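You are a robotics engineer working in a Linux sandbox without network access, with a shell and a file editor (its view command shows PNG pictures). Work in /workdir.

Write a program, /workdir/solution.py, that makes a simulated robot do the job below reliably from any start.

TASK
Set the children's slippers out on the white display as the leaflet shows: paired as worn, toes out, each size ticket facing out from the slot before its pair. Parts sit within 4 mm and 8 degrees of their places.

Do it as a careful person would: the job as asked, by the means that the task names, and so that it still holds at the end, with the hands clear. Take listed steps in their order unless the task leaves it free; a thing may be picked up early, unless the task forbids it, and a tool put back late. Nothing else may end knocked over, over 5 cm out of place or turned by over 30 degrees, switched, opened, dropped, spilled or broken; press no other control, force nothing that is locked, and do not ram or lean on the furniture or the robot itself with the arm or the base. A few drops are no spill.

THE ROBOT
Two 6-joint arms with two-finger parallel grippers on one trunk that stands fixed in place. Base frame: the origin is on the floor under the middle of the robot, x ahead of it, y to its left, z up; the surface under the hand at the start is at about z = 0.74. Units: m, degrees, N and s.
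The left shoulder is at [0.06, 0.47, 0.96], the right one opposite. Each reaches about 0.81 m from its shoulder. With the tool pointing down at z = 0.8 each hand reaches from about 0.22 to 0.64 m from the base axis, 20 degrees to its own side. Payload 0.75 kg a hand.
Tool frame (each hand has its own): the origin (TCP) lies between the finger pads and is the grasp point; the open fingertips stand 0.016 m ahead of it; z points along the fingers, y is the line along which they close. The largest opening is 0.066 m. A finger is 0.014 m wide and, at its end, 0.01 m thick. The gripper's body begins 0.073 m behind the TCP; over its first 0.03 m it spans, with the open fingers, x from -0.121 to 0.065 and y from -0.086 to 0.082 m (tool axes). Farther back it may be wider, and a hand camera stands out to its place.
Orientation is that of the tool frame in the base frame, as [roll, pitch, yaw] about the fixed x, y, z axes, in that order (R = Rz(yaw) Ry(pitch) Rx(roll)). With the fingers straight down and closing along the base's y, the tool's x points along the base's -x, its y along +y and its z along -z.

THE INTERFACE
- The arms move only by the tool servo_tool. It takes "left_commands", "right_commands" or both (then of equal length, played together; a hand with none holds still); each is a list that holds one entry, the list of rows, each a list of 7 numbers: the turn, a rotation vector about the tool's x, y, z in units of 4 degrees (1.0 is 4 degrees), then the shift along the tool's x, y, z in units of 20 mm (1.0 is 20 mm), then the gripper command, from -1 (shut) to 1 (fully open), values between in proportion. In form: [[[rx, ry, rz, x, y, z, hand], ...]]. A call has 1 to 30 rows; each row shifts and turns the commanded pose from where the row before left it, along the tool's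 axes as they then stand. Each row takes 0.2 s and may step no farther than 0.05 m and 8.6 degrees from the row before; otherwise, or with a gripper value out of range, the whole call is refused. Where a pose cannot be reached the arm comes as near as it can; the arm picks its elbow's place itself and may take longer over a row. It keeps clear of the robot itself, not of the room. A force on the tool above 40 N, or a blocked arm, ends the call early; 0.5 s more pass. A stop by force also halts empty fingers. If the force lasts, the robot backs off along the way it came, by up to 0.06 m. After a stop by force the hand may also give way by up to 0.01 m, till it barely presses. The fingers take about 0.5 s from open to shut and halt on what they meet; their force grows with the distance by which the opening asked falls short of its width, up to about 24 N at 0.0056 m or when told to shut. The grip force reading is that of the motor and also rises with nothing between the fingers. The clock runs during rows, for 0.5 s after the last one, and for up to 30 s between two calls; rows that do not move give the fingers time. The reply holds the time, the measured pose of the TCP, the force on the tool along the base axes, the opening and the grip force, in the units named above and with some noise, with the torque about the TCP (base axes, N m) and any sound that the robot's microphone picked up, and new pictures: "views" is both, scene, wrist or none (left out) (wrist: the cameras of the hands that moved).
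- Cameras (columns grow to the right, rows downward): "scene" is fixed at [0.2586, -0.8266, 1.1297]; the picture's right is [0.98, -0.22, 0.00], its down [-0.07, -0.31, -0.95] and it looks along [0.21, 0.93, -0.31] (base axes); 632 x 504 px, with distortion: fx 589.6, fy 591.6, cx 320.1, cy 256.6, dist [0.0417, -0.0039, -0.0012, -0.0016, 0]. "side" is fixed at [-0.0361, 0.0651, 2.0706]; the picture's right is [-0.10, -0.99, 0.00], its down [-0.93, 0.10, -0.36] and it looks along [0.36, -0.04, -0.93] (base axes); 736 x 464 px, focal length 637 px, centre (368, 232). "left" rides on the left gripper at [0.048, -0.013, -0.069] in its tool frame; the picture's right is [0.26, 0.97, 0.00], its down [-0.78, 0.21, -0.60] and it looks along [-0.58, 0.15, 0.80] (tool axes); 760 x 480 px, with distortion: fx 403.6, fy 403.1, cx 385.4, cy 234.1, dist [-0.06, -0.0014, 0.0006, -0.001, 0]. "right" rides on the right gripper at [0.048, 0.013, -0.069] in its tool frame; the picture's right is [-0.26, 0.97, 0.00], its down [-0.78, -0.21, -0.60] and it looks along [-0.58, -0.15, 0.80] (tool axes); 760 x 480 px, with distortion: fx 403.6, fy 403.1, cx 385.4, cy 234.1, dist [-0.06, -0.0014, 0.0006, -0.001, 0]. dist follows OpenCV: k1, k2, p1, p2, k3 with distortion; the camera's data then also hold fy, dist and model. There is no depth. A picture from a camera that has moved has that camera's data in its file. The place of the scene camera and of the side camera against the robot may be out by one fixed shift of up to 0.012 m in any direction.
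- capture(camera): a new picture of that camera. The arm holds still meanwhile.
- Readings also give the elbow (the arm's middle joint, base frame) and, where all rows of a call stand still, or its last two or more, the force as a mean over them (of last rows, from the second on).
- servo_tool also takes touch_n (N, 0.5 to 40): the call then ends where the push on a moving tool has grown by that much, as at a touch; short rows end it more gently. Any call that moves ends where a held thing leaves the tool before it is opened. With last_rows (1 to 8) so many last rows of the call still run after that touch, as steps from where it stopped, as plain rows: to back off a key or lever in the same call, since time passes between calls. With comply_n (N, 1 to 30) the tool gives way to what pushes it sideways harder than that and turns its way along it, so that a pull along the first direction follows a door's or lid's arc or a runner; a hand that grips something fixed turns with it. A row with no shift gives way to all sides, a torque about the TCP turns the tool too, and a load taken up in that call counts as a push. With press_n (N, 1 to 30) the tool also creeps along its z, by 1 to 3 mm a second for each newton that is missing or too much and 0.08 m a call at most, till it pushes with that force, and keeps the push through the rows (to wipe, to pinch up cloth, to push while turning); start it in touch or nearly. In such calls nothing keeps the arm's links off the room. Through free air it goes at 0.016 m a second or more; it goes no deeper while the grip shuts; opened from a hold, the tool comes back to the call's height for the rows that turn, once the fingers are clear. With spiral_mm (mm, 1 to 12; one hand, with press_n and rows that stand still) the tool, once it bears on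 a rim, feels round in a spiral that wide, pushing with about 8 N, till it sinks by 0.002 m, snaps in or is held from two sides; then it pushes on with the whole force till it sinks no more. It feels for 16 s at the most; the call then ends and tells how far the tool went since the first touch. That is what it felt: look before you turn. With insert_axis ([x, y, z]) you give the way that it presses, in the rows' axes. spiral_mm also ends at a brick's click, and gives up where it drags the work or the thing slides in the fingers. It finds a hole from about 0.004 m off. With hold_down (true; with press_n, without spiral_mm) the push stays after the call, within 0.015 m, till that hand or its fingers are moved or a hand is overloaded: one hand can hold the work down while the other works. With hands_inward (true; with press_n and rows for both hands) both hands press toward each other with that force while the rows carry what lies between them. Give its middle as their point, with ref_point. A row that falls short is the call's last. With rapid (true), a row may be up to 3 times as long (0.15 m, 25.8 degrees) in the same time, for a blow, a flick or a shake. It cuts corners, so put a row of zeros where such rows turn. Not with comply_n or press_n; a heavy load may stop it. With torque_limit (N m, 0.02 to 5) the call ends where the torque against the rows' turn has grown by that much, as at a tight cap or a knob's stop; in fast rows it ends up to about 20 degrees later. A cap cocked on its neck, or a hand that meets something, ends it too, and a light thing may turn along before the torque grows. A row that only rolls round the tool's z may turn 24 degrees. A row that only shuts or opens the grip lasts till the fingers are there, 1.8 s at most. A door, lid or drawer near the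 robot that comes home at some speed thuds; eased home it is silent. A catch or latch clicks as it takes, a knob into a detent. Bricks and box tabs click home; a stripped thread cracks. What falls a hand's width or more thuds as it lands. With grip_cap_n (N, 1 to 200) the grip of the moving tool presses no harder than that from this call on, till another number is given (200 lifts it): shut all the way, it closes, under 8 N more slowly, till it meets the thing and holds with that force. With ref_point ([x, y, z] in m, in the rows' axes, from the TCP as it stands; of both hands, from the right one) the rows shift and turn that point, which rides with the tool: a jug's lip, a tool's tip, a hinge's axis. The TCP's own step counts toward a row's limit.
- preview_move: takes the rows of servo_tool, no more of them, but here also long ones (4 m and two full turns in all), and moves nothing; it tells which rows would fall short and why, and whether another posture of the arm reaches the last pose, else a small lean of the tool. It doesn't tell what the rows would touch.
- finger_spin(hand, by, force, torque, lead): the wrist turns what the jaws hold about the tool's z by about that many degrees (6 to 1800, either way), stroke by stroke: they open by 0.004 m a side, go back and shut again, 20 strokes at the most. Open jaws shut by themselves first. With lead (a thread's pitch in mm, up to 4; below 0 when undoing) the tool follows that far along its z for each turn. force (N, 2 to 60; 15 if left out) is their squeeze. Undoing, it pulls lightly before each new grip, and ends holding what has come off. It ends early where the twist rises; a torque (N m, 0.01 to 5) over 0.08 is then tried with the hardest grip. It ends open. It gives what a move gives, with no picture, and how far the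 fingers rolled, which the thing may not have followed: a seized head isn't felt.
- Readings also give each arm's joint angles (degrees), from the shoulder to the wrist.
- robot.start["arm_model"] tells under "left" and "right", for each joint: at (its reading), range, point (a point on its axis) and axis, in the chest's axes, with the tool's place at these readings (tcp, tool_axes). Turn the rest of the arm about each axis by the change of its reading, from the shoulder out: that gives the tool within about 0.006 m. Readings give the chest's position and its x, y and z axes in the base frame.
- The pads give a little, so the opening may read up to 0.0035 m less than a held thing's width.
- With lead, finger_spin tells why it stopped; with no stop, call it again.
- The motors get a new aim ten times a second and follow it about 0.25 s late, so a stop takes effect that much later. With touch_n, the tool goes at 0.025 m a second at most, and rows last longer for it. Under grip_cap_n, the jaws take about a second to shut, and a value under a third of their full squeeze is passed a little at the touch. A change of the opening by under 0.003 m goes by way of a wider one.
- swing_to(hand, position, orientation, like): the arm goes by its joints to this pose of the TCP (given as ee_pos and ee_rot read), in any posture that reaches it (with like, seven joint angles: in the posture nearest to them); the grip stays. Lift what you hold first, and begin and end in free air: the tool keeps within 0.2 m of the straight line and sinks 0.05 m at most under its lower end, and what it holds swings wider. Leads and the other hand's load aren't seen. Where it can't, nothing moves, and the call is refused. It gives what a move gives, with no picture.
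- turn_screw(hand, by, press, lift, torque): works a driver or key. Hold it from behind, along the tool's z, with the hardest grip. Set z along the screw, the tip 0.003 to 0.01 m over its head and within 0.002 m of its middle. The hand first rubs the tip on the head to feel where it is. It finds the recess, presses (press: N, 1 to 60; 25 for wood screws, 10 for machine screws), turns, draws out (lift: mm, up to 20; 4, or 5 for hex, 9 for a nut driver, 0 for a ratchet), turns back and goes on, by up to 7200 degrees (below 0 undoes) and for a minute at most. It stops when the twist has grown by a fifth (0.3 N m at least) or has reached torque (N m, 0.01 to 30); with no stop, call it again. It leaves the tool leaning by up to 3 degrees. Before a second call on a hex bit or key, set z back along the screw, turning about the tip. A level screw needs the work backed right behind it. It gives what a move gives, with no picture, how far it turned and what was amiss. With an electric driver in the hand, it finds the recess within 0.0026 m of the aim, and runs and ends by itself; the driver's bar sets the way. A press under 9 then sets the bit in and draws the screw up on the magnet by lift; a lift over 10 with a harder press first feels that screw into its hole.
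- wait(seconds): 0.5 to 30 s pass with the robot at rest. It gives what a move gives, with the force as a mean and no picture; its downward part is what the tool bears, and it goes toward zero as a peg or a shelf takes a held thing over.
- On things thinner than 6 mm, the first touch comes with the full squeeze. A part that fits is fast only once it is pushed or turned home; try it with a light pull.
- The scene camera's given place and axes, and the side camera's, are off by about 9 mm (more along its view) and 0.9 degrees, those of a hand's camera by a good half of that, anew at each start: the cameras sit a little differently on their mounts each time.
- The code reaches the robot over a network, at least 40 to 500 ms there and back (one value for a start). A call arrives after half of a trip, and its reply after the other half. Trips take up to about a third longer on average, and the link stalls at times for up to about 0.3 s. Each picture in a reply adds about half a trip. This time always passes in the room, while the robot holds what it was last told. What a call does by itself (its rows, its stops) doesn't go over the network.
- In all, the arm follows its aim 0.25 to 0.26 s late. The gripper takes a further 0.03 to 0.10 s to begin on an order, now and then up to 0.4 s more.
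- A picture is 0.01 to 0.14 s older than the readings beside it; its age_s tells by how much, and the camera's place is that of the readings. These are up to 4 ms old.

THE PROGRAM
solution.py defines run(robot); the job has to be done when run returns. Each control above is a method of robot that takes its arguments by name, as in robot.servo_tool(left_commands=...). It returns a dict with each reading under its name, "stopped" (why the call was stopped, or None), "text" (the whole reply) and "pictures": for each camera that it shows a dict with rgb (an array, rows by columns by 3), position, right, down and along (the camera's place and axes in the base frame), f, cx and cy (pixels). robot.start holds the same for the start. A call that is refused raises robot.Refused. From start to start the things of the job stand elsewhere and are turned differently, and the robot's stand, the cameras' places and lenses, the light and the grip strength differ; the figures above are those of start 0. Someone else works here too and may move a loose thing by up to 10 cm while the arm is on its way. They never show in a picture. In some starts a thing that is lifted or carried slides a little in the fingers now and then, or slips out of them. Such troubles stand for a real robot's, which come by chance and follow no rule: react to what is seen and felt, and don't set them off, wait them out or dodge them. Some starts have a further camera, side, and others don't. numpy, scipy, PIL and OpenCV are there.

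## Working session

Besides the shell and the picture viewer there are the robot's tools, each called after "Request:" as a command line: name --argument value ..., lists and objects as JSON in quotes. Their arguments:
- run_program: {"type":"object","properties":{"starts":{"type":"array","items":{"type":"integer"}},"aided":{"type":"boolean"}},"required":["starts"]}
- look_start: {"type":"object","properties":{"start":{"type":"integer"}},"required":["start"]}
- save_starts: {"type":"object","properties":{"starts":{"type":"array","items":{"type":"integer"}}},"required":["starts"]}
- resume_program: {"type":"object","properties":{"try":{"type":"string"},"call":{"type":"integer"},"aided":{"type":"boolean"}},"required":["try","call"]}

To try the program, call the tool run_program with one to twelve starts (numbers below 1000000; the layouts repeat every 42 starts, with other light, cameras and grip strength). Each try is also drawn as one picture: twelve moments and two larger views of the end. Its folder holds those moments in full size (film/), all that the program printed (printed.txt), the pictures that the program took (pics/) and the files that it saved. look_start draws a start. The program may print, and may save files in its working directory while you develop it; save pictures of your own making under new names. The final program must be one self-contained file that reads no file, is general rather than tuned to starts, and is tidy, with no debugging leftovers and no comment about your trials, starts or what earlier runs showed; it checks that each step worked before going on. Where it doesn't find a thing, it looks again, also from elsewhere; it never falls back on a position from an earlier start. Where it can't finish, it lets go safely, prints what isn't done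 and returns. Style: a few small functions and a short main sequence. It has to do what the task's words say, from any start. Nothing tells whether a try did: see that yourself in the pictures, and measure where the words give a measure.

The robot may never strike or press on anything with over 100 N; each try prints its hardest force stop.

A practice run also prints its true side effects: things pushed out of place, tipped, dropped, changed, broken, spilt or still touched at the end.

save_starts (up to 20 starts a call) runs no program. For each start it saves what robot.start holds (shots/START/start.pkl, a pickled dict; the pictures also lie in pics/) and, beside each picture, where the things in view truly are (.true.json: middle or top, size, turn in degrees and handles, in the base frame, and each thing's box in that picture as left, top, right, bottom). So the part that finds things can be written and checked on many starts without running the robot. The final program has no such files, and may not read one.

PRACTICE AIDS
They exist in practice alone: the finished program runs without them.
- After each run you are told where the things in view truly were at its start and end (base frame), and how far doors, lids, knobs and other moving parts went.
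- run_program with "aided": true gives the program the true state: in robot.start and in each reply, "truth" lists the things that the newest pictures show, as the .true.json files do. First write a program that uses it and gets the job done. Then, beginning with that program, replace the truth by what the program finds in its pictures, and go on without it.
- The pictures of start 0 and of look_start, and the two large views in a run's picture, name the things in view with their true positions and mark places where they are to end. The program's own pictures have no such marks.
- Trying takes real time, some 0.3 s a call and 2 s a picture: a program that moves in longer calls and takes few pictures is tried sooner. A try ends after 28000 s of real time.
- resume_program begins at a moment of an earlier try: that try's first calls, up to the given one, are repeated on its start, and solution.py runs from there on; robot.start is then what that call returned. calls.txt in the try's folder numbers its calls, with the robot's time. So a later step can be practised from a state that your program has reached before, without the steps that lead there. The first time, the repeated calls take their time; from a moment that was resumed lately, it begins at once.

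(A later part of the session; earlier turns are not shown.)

View /workdir/v/drop_027.png

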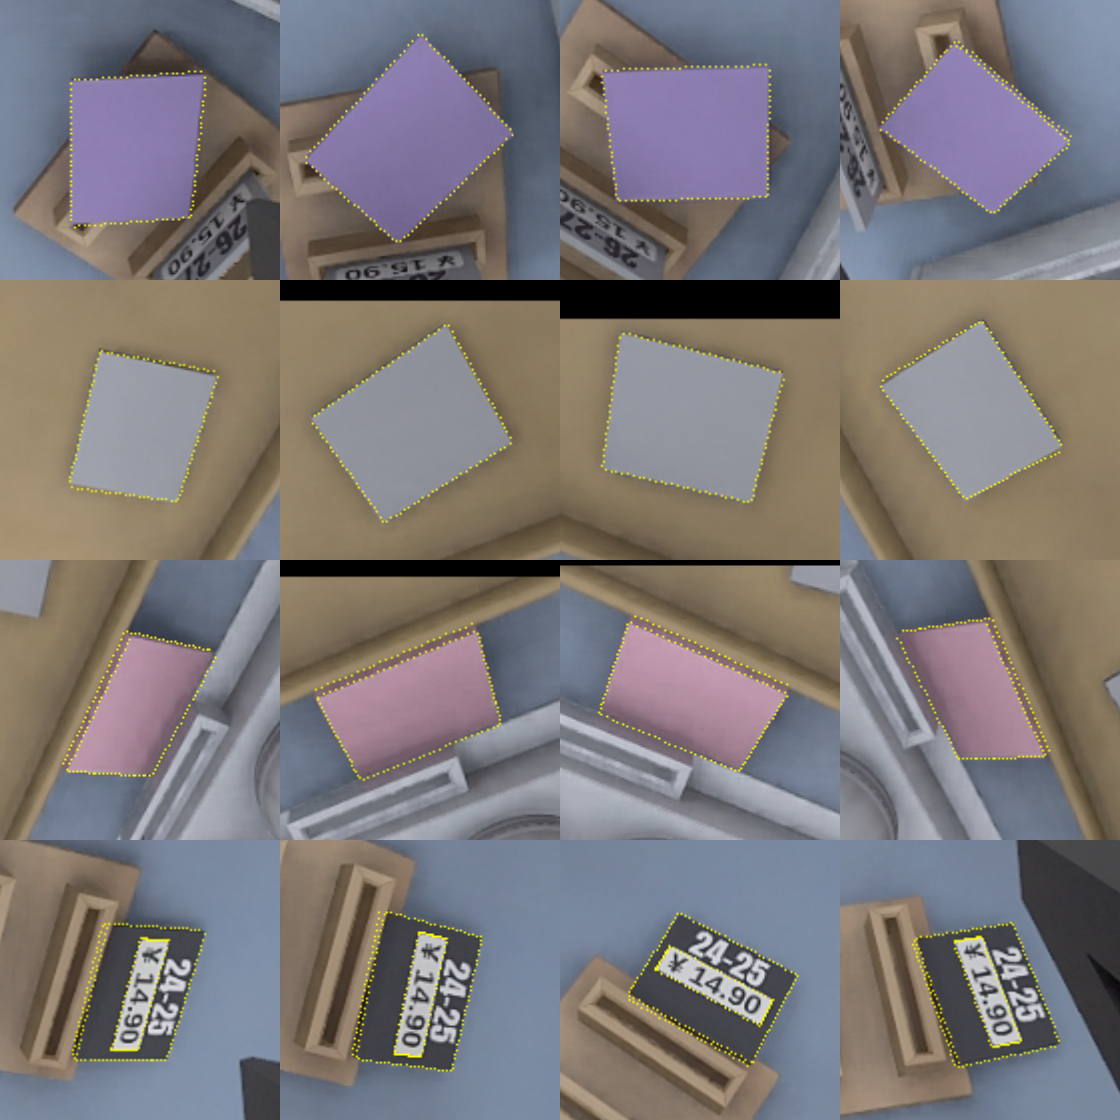

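```bash
cd /workdir && wc -l src/*.py && cat mk.sh
```

```text
   79 src/a_geometry.py
  168 src/b_arm.py
  207 src/c_vision.py
  131 src/d_things.py
  110 src/e_ways.py
   69 src/f_survey.py
  338 src/g_scene.py
  122 src/h_plan.py
  134 src/i_moves.py
  100 src/k_main.py
 1458 total
#!/bin/bash
cd /workdir; cat src/[a-y]_*.py dev2.py "$@" > solution.py; python3 -c "import ast;ast.parse(open('solution.py').read())"; python3 -m pyflakes solution.py 2>/dev/null | head
```

```bash
cd /workdir && cat src/a_geometry.py src/b_arm.py
```

```text
"""Sets the children's slippers and their size tickets out on the display.

Lengths are in metres and angles in radians, save in the tables marked mm.
"""
import contextlib
import itertools
from collections import Counter, namedtuple

import cv2
import numpy as np
from numpy.linalg import inv, norm
from scipy.interpolate import PchipInterpolator
from scipy.sparse.csgraph import dijkstra
from scipy.spatial.transform import Rotation

MM, DEG = 1e-3, np.pi / 180
UP = np.array([0.0, 0.0, 1.0])
TABLE_Z = 0.74


class Trouble(Exception):
    """A step did not work out."""


# ---------------------------------------------------------------- geometry

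def pose(place=(0, 0, 0), axes=np.eye(3)):
    matrix = np.eye(4)
    matrix[:3, :3], matrix[:3, 3] = axes, place
    return matrix


def turn(axis, angle):
    """Rotation about the x (0), y (1) or z (2) axis."""
    i, j = (axis + 1) % 3, (axis + 2) % 3
    matrix = np.eye(3)
    matrix[i, i] = matrix[j, j] = np.cos(angle)
    matrix[j, i], matrix[i, j] = np.sin(angle), -np.sin(angle)
    return matrix


def apply(frame, points):
    return np.asarray(points) @ frame[:3, :3].T + frame[:3, 3]


def unit(vectors):
    return vectors / (norm(vectors, axis=-1, keepdims=True) + 1e-12)


def heading(frame):
    return np.arctan2(frame[1, 0], frame[0, 0])


def offset(start, end):
    """Shift and rotation vector, in base axes, that lead from one pose to another."""
    rotation = Rotation.from_matrix(end[:3, :3] @ start[:3, :3].T)
    return np.r_[end[:3, 3] - start[:3, 3], rotation.as_rotvec()]


def moved(frame, step):
    """The pose after a shift in base axes, and a rotation vector if one follows."""
    rotation = Rotation.from_rotvec(step[3:]).as_matrix() if len(step) > 3 else np.eye(3)
    return pose(frame[:3, 3] + step[:3], rotation @ frame[:3, :3])


def between(start, end, step=0.02, angle=6 * DEG):
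    """Poses along the straight way, the start left out."""
    way = offset(start, end)
    count = int(max(norm(way[:3]) / step, norm(way[3:]) / angle)) + 1
    return [moved(start, way * (i + 1) / count) for i in range(count)]


def grid(*axes):
    return np.stack(np.meshgrid(*axes, indexing="ij"), -1).reshape(-1, len(axes))


def rim(low, high, z):
    """The line round a level rectangle, counterclockwise."""
    return [(*low, z), (high[0], low[1], z), (*high, z), (low[0], high[1], z), (*low, z)]


# ---------------------------------------------------------------- the arms

SIDES = {"left": 1, "right": -1}
UPPER_ARM, FOREARM, HAND = np.array([0.06, 0.0, 0.3]), 0.3, 0.2
JOINT_LOW = np.array([-120, -60, 24, -115, 12, -170]) * DEG
JOINT_HIGH = np.array([120, 69.3, 150, 115, 122, 170]) * DEG
JOINT_STEP = np.array([3.5, 3.5, 4.5, 6, 6, 7]) * DEG
FULL_OPENING, FINGERTIP = 0.066, 0.018
POINTING_DOWN = np.diag([-1.0, 1.0, -1.0])
# How far the soft joints lie off their command, by weight and by friction, at half a metre's reach.
SAG = np.array([0, 1.0, 0.4, 0, 0, 0]) * DEG
FRICTION = np.array([0.05, 0.7, 0.38, 0.2, 0.25, 0.2]) * DEG
FINE_JOINTS = np.eye(6)[[0, 3, 4]]
TOUCH = 18  # N; more than the joints' friction shows


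def finger_points(opening):
    """Points on each of the two fingers, in the tool frame."""
    back, across, out = grid(np.r_[0:36:4, 40:80:8] * MM, np.linspace(-1, 1, 5), [0, 1]).T
    x = 0.002 + 0.07 * back + across * (0.0045 + 0.26 * back)
    y = opening / 2 + 0.001 + out * (0.0035 + 0.38 * back * (1 - 0.55 * np.abs(across)))
    return [np.c_[x, side * y, FINGERTIP - back] for side in (1, -1)]


BODY = np.vstack([grid(np.linspace(-28, 28, 5), np.linspace(-82, 82, 13), [-74, -108]),
                  grid(np.linspace(32, 68, 4), np.linspace(-30, 30, 6), [-62, -88]),
                  grid(np.linspace(-121, -60, 5), np.linspace(-35, 35, 6), [-90, -140])]) * MM


def gripper_points(opening):
    return np.vstack(finger_points(opening) + [BODY])


def camera_frame(picture):
    left, _, right = np.linalg.svd(np.c_[picture["right"], picture["down"], picture["along"]])
    return pose(picture["position"], left @ right)


class Arm:
    """One arm. Poses are true ones: the calibrated error of its readings is taken out."""

    def __init__(self, robot, side):
        self.robot, self.side, self.reply, self.other = robot, side, robot.start, None
        self.home = pose([0.28, 0.54 * SIDES[side], 1.03], POINTING_DOWN)
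        self.load = self.held = None  # the thing in the fingers, and its pose in the tool frame
        self.shoulder = np.array([0.06, 0.47 * SIDES[side], 0.96])
        self.errors = np.zeros(12)  # of the six joint readings, then of the camera's mount
        self.white = np.zeros(3, np.float32)  # the log colour of the deck in its camera
        self.lens_mount = inv(self.reading()) @ camera_frame(robot.start["pictures"][side])
        self.aim = self.forward(self.inverse(self.reading()) - 0.6 * SAG)  # the pose commanded
        self.goal, self.opening = self.reading(), FULL_OPENING  # the true pose that this is meant to give
        self.sense, self.lead = np.zeros(6), np.zeros(6)  # the way each joint last turned, and its learnt lag
        self.adrift = False  # whether the robot has changed the commanded pose by itself

    def forward(self, q):
        waist = turn(2, q[0])
        forearm = waist @ turn(1, q[1] + q[2])
        axes = forearm @ turn(2, q[3]) @ turn(1, q[4]) @ turn(2, q[5])
        wrist = self.shoulder + waist @ turn(1, q[1]) @ UPPER_ARM + FOREARM * forearm[:, 2]
        return pose(wrist + HAND * axes[:, 2], axes)

    def inverse(self, tool):
        """Joint angles for a pose; where it is out of reach, the elbow comes out straight."""
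        wrist = tool[:3, 3] - HAND * tool[:3, 2] - self.shoulder
        upper, kink = norm(UPPER_ARM), np.arctan2(UPPER_ARM[0], UPPER_ARM[2])
        bend = np.arccos(np.clip((wrist @ wrist - upper ** 2 - FOREARM ** 2) / (2 * upper * FOREARM), -1, 1))
        waist = np.arctan2(wrist[1], wrist[0])
        lift = (np.arctan2(norm(wrist[:2]), wrist[2])
                - np.arctan2(FOREARM * np.sin(bend), upper + FOREARM * np.cos(bend)))
        rest = (turn(2, waist) @ turn(1, lift + bend)).T @ tool[:3, :3]
        return np.array([waist, lift - kink, bend + kink, np.arctan2(rest[1, 2], rest[0, 2]),
                         np.arccos(np.clip(rest[2, 2], -1, 1)), np.arctan2(rest[2, 1], -rest[2, 0])])

    def reaches(self, tool):
        q = self.inverse(tool) - self.errors[:6]
        return bool(np.all(q > JOINT_LOW) and np.all(q < JOINT_HIGH))

    def sweep(self, start, end):
        """Poses along the way that turns all joints evenly, the start left out."""
        first, last = self.inverse(start), self.inverse(end)
        count = int(np.abs((last - first) / JOINT_STEP).max()) + 1
        return [self.forward(q) for q in np.linspace(first, last, count + 1)[1:]]

    def read(self, name):
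        return self.reply[f"{self.side}_{name}"]

    def reading(self):
        return pose(self.read("ee_pos"), Rotation.from_euler("xyz", self.read("ee_rot"), degrees=True).as_matrix())

    def joints(self):
        signs = np.where([1, 0, 0, 1, 0, 1], -SIDES[self.side], 1)
        return np.delete(self.read("joint angles"), 2) * DEG * signs

    def correction(self, q, errors):
        return self.forward(q + errors[:6]) @ inv(self.forward(q))

    @property
    def tool(self):
        return self.correction(self.joints(), self.errors) @ self.reading()

    def camera(self, q, given, errors):
        """The true pose of the hand camera, from the one that came with its picture."""
        return self.correction(q, errors) @ given @ moved(np.eye(4), errors[6:])

    def aim_for(self, tool):
        """The pose to command next, so that the tool comes to this one."""
        q, load = self.inverse(tool), np.ones(6)
        load[1] = norm((tool[:3, 3] - self.shoulder)[:2]) / 0.5
        self.sense, self.goal = np.clip(self.sense + (q - self.inverse(self.goal)) / (0.3 * DEG), -1, 1), tool
        return self.forward(q - self.errors[:6] + self.lead + load * (FRICTION * self.sense - SAG))

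    def follow(self, tools, rest=0, **options):
        """Moves through these poses. Tells whether it got through without a stop."""
        rows, grip = [], self.opening / FULL_OPENING * 2 - 1
        for tool in tools:
            for aim in between(self.aim, self.aim_for(tool), 0.045, 8.3 * DEG):
                step = offset(np.eye(4), inv(self.aim) @ aim)
                rows.append([*(step[3:] / (4 * DEG)).tolist(), *(step[:3] / 0.02).tolist(), grip])
                self.aim = aim
        rows += [[0.0] * 6 + [grip]] * rest
        for first in range(0, len(rows), 30):
            self.reply = self.robot.servo_tool(**{f"{self.side}_commands": [rows[first:first + 30]]}, **options)
            if self.reply["stopped"]:
                self.aim, self.adrift = self.aim_for(self.tool), True
                return False
        return True

    def realign(self):
        """Sets the commanded pose anew where it is no longer known; the hand is in free air."""
        if self.adrift:
            angles = Rotation.from_matrix(self.aim[:3, :3]).as_euler("xyz", degrees=True)
            with contextlib.suppress(self.robot.Refused):
                self.reply = self.robot.swing_to(hand=self.side, position=self.aim[:3, 3].tolist(),
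                                                 orientation=angles.tolist(), like=list(self.read("joint angles")))
                self.adrift = False

    def go(self, tools, **options):
        if not self.follow(tools, **options):
            raise Trouble(f"the {self.side} arm was stopped: {self.reply['stopped']}")

    def slide(self, tool, step=0.012):
        self.go(between(self.goal, tool, step))

    def approach(self, tool, away, gaps, **options):
        """Comes to a pose from one direction, and learns the joints' lag at these mm before it."""
        for gap in gaps:
            self.slide(moved(tool, gap * MM * away))
            self.lead += 0.7 * np.clip(self.inverse(self.goal) - self.inverse(self.tool), -2 * DEG, 2 * DEG)
        return self.follow(between(self.goal, tool, 0.012), **options)

    def trim(self, ways, within, point=(0, 0, 0)):
        """Brings a point of the tool onto its goal along some directions, by the joints that stick least."""
        q, target = self.inverse(self.goal), apply(self.goal, point)
        slopes = np.array([ways @ (apply(self.forward(q + 1e-4 * joint), point) - target) / 1e-4 for joint in FINE_JOINTS])
        for _ in range(6):
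            error = ways @ (target - apply(self.tool, point))
            if norm(error) < within:
                return True
            self.lead += 0.7 * np.clip(error, -0.003, 0.003) @ np.linalg.pinv(slopes) @ FINE_JOINTS
            self.go([self.goal])
        return False

    def grip(self, opening, **options):
        self.opening = float(np.clip(opening, 0, FULL_OPENING))
        self.follow([], rest=2, **options)
        return self.read("grip_width")
```

```bash
cd /workdir && cat src/c_vision.py src/d_things.py
```

```text
# ---------------------------------------------------------------- pictures

class View:
    """A hand camera's picture with the place it was taken from."""

    def __init__(self, picture, frame):
        self.rgb, self.frame = np.asarray(picture["rgb"], np.uint8), frame
        self.lens = np.array([[picture["f"], 0, picture["cx"]],
                              [0, picture.get("fy", picture["f"]), picture["cy"]], [0, 0, 1.0]])
        self.dist = np.array(picture.get("dist", np.zeros(5)), float)
        self.shade = cv2.GaussianBlur(np.log(self.rgb.astype(np.float32) + 15), (0, 0), 0.8)
        self.free = np.zeros(self.rgb.shape[:2], np.uint8)
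        self.free[3:-3, 3:-3] = 1

    @property
    def eye(self):
        return self.frame[:3, 3]

    def hide(self, points, margin=9):
        """Takes the outline round these points out of the picture."""
        pixels = self.project(points, limit=3.0)
        pixels = pixels[pixels[:, 0] > -9000].astype(np.int32)
        if len(pixels) > 2:
            hull = cv2.convexHull(pixels)
            cv2.fillConvexPoly(self.free, hull, 0)
            cv2.polylines(self.free, [hull], True, 0, 2 * margin)

    def project(self, points, limit=1.3):
        local = (points - self.eye) @ self.frame[:3, :3]
        x, y = np.moveaxis(local[..., :2] / np.maximum(local[..., 2:], 1e-6), -1, 0)
        k1, k2, p1, p2, _ = self.dist
        square = np.minimum(x * x + y * y, 1.7)
        scale = 1 + k1 * square + k2 * square ** 2
        plane = np.stack([x * scale + 2 * p1 * x * y + p2 * (square + 2 * x * x),
                          y * scale + p1 * (square + 2 * y * y) + 2 * p2 * x * y], -1)
        pixels = plane * np.diag(self.lens)[:2] + self.lens[:2, 2]
        return np.where((np.hypot(x, y) < limit)[..., None], pixels, -9999).astype(np.float32)

    def sample(self, points):
        """Log colours at a table of points, and which of them are in sight."""
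        pixels = self.project(points)
        return (cv2.remap(self.shade, pixels, None, cv2.INTER_LINEAR),
                cv2.remap(self.free, pixels, None, cv2.INTER_NEAREST) > 0)

    def slopes(self, pixels):
        return cv2.undistortPoints(np.reshape(pixels, (-1, 1, 2)).astype(float), self.lens, self.dist)[:, 0]

    def rays(self, pixels):
        slopes = self.slopes(pixels)
        return unit(np.c_[slopes, np.ones(len(slopes))] @ self.frame[:3, :3].T)

    def on_level(self, rays, z):
        return self.eye + rays * (z - self.eye[2]) / np.minimum(rays[:, 2:], -0.05)


def find_edges(view, points, normals, darker, reach):
    """How far along its normal an edge lies from each point, and how sure that is.

    Where darker is set, only those edges count that turn darker along the normal.
    """
    pixel = norm(points - view.eye, axis=1) / view.lens[0, 0]
    span = np.maximum(reach, 2.5 * pixel)[:, None]
    steps = np.linspace(-1, 1, 31) * span
    shade, seen = view.sample(points[:, None] + steps[..., None] * normals[:, None])
    change = np.gradient(shade, axis=1)
    slope = np.where(darker[:, None], np.maximum(-change[..., :2].sum(2), 0), norm(change, axis=2)) * pixel[:, None] / (span / 15)
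    peaks = (slope[:, 1:-1] >= slope[:, :-2]) & (slope[:, 1:-1] > slope[:, 2:])
    rated = peaks * np.minimum(slope[:, 1:-1], 0.3) * np.exp(-np.linspace(-1.2, 1.2, 29) ** 2)
    rows, best = np.arange(len(points)), rated.argmax(1) + 1
    before, peak, after = (slope[rows, best + i] for i in (-1, 0, 1))
    fraction = np.clip((after - before) / (4 * peak - 2 * before - 2 * after + 1e-9), -0.5, 0.5)
    sure = np.clip(peak / 0.08 - 0.25, 0, 1) * peaks.any(1)
    return steps[rows, best] + fraction * span[:, 0] / 15, sure, seen.all(1), pixel


class Loft:
    """A smooth body, given as rings of points; its edges are its outline as seen."""

    def __init__(self, rings):
        self.points = rings
        around = np.roll(rings, -1, 1) - np.roll(rings, 1, 1)
        self.normals = unit(np.cross(around, np.gradient(rings, axis=0)))

    def edges(self, eye):
        facing = np.sum(unit(eye - self.points) * self.normals, -1)
        both, found = np.dstack([self.points, self.normals, facing]), []
        for one, other in ((both[1:], both[:-1]), (both, np.roll(both, 1, 1))):
            crossing = one[..., 6] * other[..., 6] < 0
            one, other = one[crossing], other[crossing]
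            found.append(one + (other - one) * one[:, 6:] / (one[:, 6:] - other[:, 6:]))
        found = np.vstack(found)
        return found[:, :3], unit(found[:, 3:6]), np.zeros(len(found), bool)


class Wire:
    """Straight edges, given as lines through corners in mm. A bright face lies to their left."""

    def __init__(self, lines, step):
        points, ways = [], []
        for line in lines:
            for start, end in zip(np.array(line[:-1]) * MM, np.array(line[1:]) * MM):
                count = int(norm(end - start) / (step * MM)) + 2
                points.append(start + (np.arange(count)[:, None] + 0.5) / count * (end - start))
                ways.append(np.tile(unit(end - start), (count, 1)))
        self.points, self.ways = np.vstack(points), np.vstack(ways)

    def edges(self, eye):
        return self.points, unit(np.cross(self.ways, eye - self.points)), np.ones(len(self.points), bool)


class Card:
    """A box standing on its frame's origin, with a bright label on the face toward -x; sizes in mm."""

    def __init__(self, size, label):
        half, parts = np.array(size) / 2, []
        for along, one, other in ((1, 2, 0), (2, 0, 1)):
            for a, b in grid((1, -1), (1, -1)):
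                faces, way = np.eye(3)[[one, other]] * [[a], [b]], np.eye(3)[along] * half
                middle = faces.sum(0) * half + half * UP
                parts.append((Wire([[middle - way, middle + way]], 2), faces))
        corners = [(-half[0], y, z) for y, z, _ in rim(*label, 0)][::-1]
        for side, step in zip(zip(corners, corners[1:]), (0.5, 2, 0.5, 2)):
            parts.append((Wire([side], step), [[-1, 0, 0], [0, 0, 0]]))
        self.points, self.ways = (np.vstack([getattr(wire, name) for wire, _ in parts]) for name in ("points", "ways"))
        self.faces = np.vstack([np.tile(faces, (len(wire.points), 1, 1)) for wire, faces in parts])

    def edges(self, eye):
        facing = np.sort(np.einsum("nki,ni->nk", self.faces, unit(eye - self.points)), axis=1)
        shown = (facing[:, 1] > 0) & ((facing[:, 0] <= 0) | (facing[:, 0] > 0.4))
        return self.points[shown], unit(np.cross(self.ways, eye - self.points))[shown], ~self.faces[shown, 1].any(1)


def edge_misses(shape, frame, views, reach, relief):
    """For each edge point in sight: place, normal, distance to the edge seen, sureness, pixel size.

    Also tells how many there would be if nothing stood in front of them.
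    """
    found, offered = [np.zeros((0, 9))], 0
    for view in views:
        points, normals, darker = shape.edges(apply(inv(frame), view.eye))
        points, normals = apply(frame, points), normals @ frame[:3, :3].T
        shown = view.sample(points[None])[1][0]
        offered += shown.sum()
        if relief is not None:
            shown[shown] = relief.in_sight(points[shown], view.eye)
        if shown.any():
            miss, sure, seen, pixel = find_edges(view, points[shown], normals[shown], darker[shown], reach)
            found.append(np.c_[points[shown], normals[shown], miss, sure, pixel][seen])
    return np.vstack(found), offered


Fit = namedtuple("Fit", "frame support")
STANDING = np.r_[0.02, 0.02, 0.0007, 0.2 * DEG, 0.2 * DEG, 20 * DEG]
LOOSE = np.r_[0.02, 0.02, 0.01, np.full(3, 15 * DEG)]


def fit(shape, start, views, reaches, relief=None, spread=STANDING):
    """Moves a shape onto its edges, sought within each of the reaches (mm) in turn.

    Spread tells how freely it shifts and turns; support is the share of its edges that are met.
    """
    frame = start
    for reach in reaches:
        found, offered = edge_misses(shape, frame, views, reach * MM, relief)
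        points, normals, (miss, sure, pixel) = found[:, :3], found[:, 3:6], found[:, 6:].T
        slopes = np.c_[normals, np.cross(points - frame[:3, 3], normals)] * spread
        step, gone = np.zeros(6), offset(start, frame) / spread
        for _ in range(4):
            weighted = slopes.T * sure / ((0.3 * reach * MM + pixel) ** 2 + (miss - slopes @ step) ** 2) / 8
            step = np.linalg.solve(weighted @ slopes + np.eye(6), weighted @ miss - gone)
        frame = moved(frame, step * spread)
    met = sure * np.exp(-((miss - slopes @ step) / (min(0.7, reach ** 2 / 5) * MM + pixel)) ** 2)
    return Fit(frame, met.sum() / (max(len(met), 0.75 * offered) + 10))


MAP_CELL, MAP_X, MAP_Y = 0.004, np.arange(0.2, 0.9, 0.004), np.arange(-0.68, 0.68, 0.004)


def mosaic(views, z):
    """The table from above: what most of the steep views show at this height."""
    points = grid(MAP_X, MAP_Y, [z]).reshape(len(MAP_X), len(MAP_Y), 3)
    layers = []
    for view in views:
        shade, seen = view.sample(points)
        layers.append(np.where((seen & (unit(view.eye - points)[..., 2] > 0.6))[..., None], shade, np.inf))
    layers = np.sort(layers, axis=0)
    middle = np.take_along_axis(layers, np.isfinite(layers).sum(0, keepdims=True) // 2, 0)[0]
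    return np.where(np.isfinite(middle), middle, np.median(middle[np.isfinite(middle[..., 0])], axis=0))


def search(picture, patches, yaws):
    """The place on the table where a mosaic best shows a pattern.

    Each patch is two corners in mm, and weights for the mean log colour between them.
    """
    best, reach = (-np.inf, None), np.arange(-110, 111) * MAP_CELL / MM
    for yaw in yaws:
        spots = (grid(reach, reach) @ turn(2, yaw)[:2, :2]).reshape(len(reach), len(reach), 2)
        masks = [np.all((spots >= low) & (spots < high), axis=2) for low, high, _ in patches]
        kernel = sum(mask[..., None] * np.array(patch[2]) / mask.sum() for mask, patch in zip(masks, patches))
        score = sum(cv2.filter2D(picture[..., k], -1, kernel[..., k], borderType=cv2.BORDER_REPLICATE) for k in range(3))
        i, j = np.unravel_index(score.argmax(), score.shape)
        if score[i, j] > best[0]:
            best = score[i, j], pose([MAP_X[i], MAP_Y[j], TABLE_Z], turn(2, yaw))
    return best[1]


# ---------------------------------------------------------------- the things

# Shape of a right slipper in mm, toe along x: length, sole height, degrees that it is askew when
# set straight, roundness of the heel's back, squareness of the section at heel and vamp, then half
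# widths and heights at the stations below.
Kind = namedtuple("Kind", "length sole skew back square widths heights")
WIDTH_STATIONS = [-1, -0.7, -0.35, 0, 0.35, 0.7, 1]
HEIGHT_STATIONS = [-1, -0.75, -0.4, -0.24, -0.12, 0.15, 0.5, 0.8, 1]
KINDS = {
    "pink": Kind(139, 9.1, -3, 0.31, (2.7, 2.8), (26.5, 29.3, 26.3, 27.1, 29.9, 34, 31.1),
                 (17.9, 17.2, 21.6, 33, 43, 39.6, 34.7, 34.3, 29.1)),
    "purple": Kind(150, 6.3, -2.5, 0.08, (5.2, 2.7), (32.8, 32.5, 27.7, 29.1, 33, 38.4, 35.6),
                   (51.5, 50.2, 44.7, 47.1, 47, 43.1, 40.7, 40.4, 35.4)),
    "black": Kind(161, 8.2, -1.8, 0.11, (3.7, 2.4), (30.5, 33.6, 28.2, 30.4, 34.5, 39.7, 36.4),
                  (59.1, 55.6, 48.4, 49.8, 51.5, 46.8, 44.8, 44.5, 38.9)),
    "grey": Kind(172, 11.4, -0.8, 0.09, (4.8, 2.8), (36.9, 36, 30.2, 32.4, 36.1, 42, 38.2),
                 (61.9, 58.9, 56.6, 55.9, 56.2, 54.9, 46.7, 45.1, 41.7)),
}
FEET = {"right": 1, "left": -1}


def slipper_rings(kind, foot, stations=45, around=28):
    along = -np.cos(np.linspace(0.03, np.pi - 0.03, stations))[:, None]
    angle = (np.arange(around) + 0.5) * 2 * np.pi / around
    cos, sin = np.cos(angle), np.sin(angle)
    power = np.where(sin > 0, 2 / np.interp(along, [-0.3, 0], kind.square), 0.45)
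    width = (1 - along ** 2) ** 0.42 * PchipInterpolator(WIDTH_STATIONS, kind.widths)(along)
    ends = (1 - along ** 2) ** np.where(along < 0, kind.back, 0.3)
    dome = ends * (PchipInterpolator(HEIGHT_STATIONS, kind.heights)(along) - kind.sole)
    y = width * np.sign(cos) * np.abs(cos) ** power + FEET[foot] * 1.4 * np.maximum(along - 0.3, 0) ** 2
    z = kind.sole + np.where(sin > 0, dome, -kind.sole) * np.abs(sin) ** power
    return np.dstack([np.broadcast_to(along * kind.length / 2, y.shape), y, z]) * MM


SLIPPERS = {(kind, foot): Loft(slipper_rings(KINDS[kind], foot)) for kind in KINDS for foot in FEET}
DISC = np.array([-0.036, 0.0, 0.013])  # green in a right slipper, red in a left one
# Log colours against the white of the deck.
SLIPPER_COLOURS = {"pink": (-0.06, -0.31, -0.27), "purple": (-0.78, -0.81, -0.7),
                   "black": (-1.31, -1.35, -1.39), "grey": (-0.42, -0.44, -0.44)}
TICKET_COLOURS = {"pink": (-0.52, -0.85, -0.79), "purple": (-0.84, -1.02, -0.66),
                  "black": (-1.63, -1.71, -1.71), "grey": (-0.92, -0.96, -0.94)}


def block(low, high):
    """Points on the top of a box given in mm."""
    return grid(*(np.linspace(a, b, int((b - a) / 2) + 2) for a, b in zip(low[:2], high[:2])), [high[2]]) * MM


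def framed(middle, half, band, weights):
    """Patches that rate a rectangle against the band round it."""
    (a, b), weights = half, np.array(weights, float)
    patches = [((-a, -b), (a, b), 4), ((-a - band, -b), (-a, b), -1), ((a, -b), (a + band, b), -1),
               ((-a, -b - band), (a, -b), -1), ((-a, b), (a, b + band), -1)]
    return [(np.add(low, middle), np.add(high, middle), share * weights) for low, high, share in patches]


# The display's frame: on the table under the middle of its front face, x to the back.
DECK_Z, SLOT_X, SLOT_TOP, SLOT_FLOOR = 0.029, -0.0068, 0.018, 0.004
BAYS = {"pink": 237, "purple": 79, "black": -79, "grey": -237}
DIVIDERS = (-316, -158, 0, 158, 316)
LEAFLET = np.array([[x, y, min(280, 1.73 * (x - 200))] for x, y in grid(range(200, 400, 2), range(-280, 280, 2))]) * MM
DISPLAY_TOP = np.vstack([block((0, -317.5), (185, 317.5, 29)), block((185, -317.5), (190, 317.5, 57.5)), LEAFLET]
                        + [block((2, y - 1.5), (185, y + 1.5, 38)) for y in DIVIDERS]
                        + [block((-12.6, y - 30), (0, y + 30, 18)) for y in BAYS.values()])
DISPLAY_PATTERN = framed((92, 0), (92, 317), 24, (1, 0, 0)) + framed((204, 0), (8, 312), 16, (1, -1, 0))
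SLOT_LINES = {kind: [[(0, y + 30, 18.2), (-12.6, y + 30, 18.2), (-12.6, y - 30, 18.2), (0, y - 30, 18.2)],
                     rim((-9.1, y - 25.9), (-4.6, y + 25.9), 17.9)[::-1]] for kind, y in BAYS.items()}
DECK_LINES = [rim((1.9, y - 1.4), (182, y + 1.4), 37.9) for y in DIVIDERS] + [
    [(0, 317.5, 29), (0, -317.5, 29)],
    [(185.4, y, z) for y, z in ((-309.4, 40.4), (309.4, 40.4), (309.4, 56.3), (-309.4, 56.3), (-309.4, 40.4))]]
DISPLAY_EDGES = Wire(DECK_LINES + sum(SLOT_LINES.values(), []), 6)

# The tray's frame: on the table under its middle, y along it.
TRAY_FLOOR, TRAY_INSIDE = 0.004, np.array([0.0935, 0.396])
TRAY_TOP = np.vstack([block((x - 2, -400), (x + 2, 400, 26)) for x in (-95.5, 95.5)]
                     + [block((-97.5, y - 2), (97.5, y + 2, 26)) for y in (-398, 398)]
                     + [block((-97.5, -400), (97.5, 400, 4))])
TRAY_PATTERN = framed((0, 0), (97, 400), 16, (1, 0, -1))
TRAY_EDGES = Wire([rim((-97.5, -400), (97.5, 400), 26), rim((-93.5, -396), (93.5, 396), 26)[::-1]], 8)

# Other things stand beyond the tray's ends.
NEIGHBOURS = np.vstack([block((-150, 420), (100, 600, 35)), block((-150, -700), (500, -500, 62))])

# A ticket's frame: in the middle of its lower edge, the print toward -x. The holder's is turned alike.
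TICKET = Card((3, 50, 42), ((-21.3, 14.7), (21.3, 26.85)))
TICKET_GROUND = grid([-1.5], [-22, -20, -18, 18, 20, 22], [30, 33, 36, 39]) * MM
TICKET_SIZE = grid([-1.5], np.arange(-14, 14.1, 0.5), [31, 33, 35, 37]).reshape(-1, 4, 3) * MM
TICKET_MIDDLE = pose([0, 0, 0.021])
TICKET_PLAIN = grid([0], (-21, -8, 8, 21), (-17, -10, 10, 17)) * MM  # these two from its middle
TICKET_BESIDE = np.vstack([grid([0], (-30, 30), (-17, -6, 6, 17)), grid([0], (-21, -8, 8, 21), (-26, 26))]) * MM
TICKET_FLIPS = [TICKET_MIDDLE @ pose(axes=np.diag(signs)) @ inv(TICKET_MIDDLE)
                for signs in ((1, 1, 1), (1, -1, -1), (-1, 1, -1), (-1, -1, 1))]
HOLDER_SLOTS = [pose([x * MM, 0, 0.006]) for x in (-54, -18, 18, 54)]
HOLDER_TOP = np.vstack([block((-72, -40), (72, 40, 6))] + [block((x - 6, -30), (x + 6, 30, 20)) for x in (-54, -18, 18, 54)])
HOLDER_PATTERN = framed((-10, 0), (72, 40), 16, (1, 0, -1))
HOLDER_EDGES = Wire([rim((-72, -40), (72, 40), 6)] + [rim((x - 6.3, -30), (x + 6.3, 30), 20) for x in (-54, -18, 18, 54)], 3)

TICKETS = [(kind, "ticket") for kind in KINDS]
SHAPES = {**SLIPPERS, **dict.fromkeys(TICKETS, TICKET)}
SKINS = {(kind, foot): slipper_rings(KINDS[kind], foot, 120, 100).reshape(-1, 3) for kind, foot in SLIPPERS}
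SKINS.update(dict.fromkeys(TICKETS, grid((-1.5, 1.5), np.linspace(-25, 25, 26), np.linspace(0, 42, 22)) * MM))

# What may stand on the table before anything has been seen.
CLUTTER = np.array([[x, y, np.clip(TABLE_Z + 1.73 * (x - 0.685), 0.82, 1.03)]
                    for x, y in grid(np.arange(0.26, 1.0, 0.005), np.arange(-0.85, 0.85, 0.005))])


class Relief:
    """A map of how high the things on the table stand."""
    CORNER, CELL, SHAPE = np.array([0.0, -0.9]), 0.0025, (440, 720)

    def __init__(self, clouds):
        heights = np.full(self.SHAPE, TABLE_Z, np.float32)
        for points in clouds:
            np.maximum.at(heights, self.cells(points), points[:, 2].astype(np.float32))
        self.tight = cv2.morphologyEx(heights, cv2.MORPH_CLOSE, np.ones((3, 3)))
        self.wide = cv2.dilate(heights, np.ones((7, 7)))

    def cells(self, points):
        return tuple(np.clip((points[:, :2] - self.CORNER) / self.CELL, 0, np.array(self.SHAPE) - 1).astype(int).T)

    def clearance(self, frame, points, wide=False):
        points = apply(frame, points)
        return (points[:, 2] - (self.wide if wide else self.tight)[self.cells(points)]).min()

    def in_sight(self, points, eye):
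        along = points[:, None] + unit(eye - points)[:, None] * np.arange(0.005, 0.11, 0.005)[:, None]
        along = along.reshape(-1, 3)
        return (along[:, 2] > self.tight[self.cells(along)] - 0.001).reshape(len(points), 21).all(1)
```

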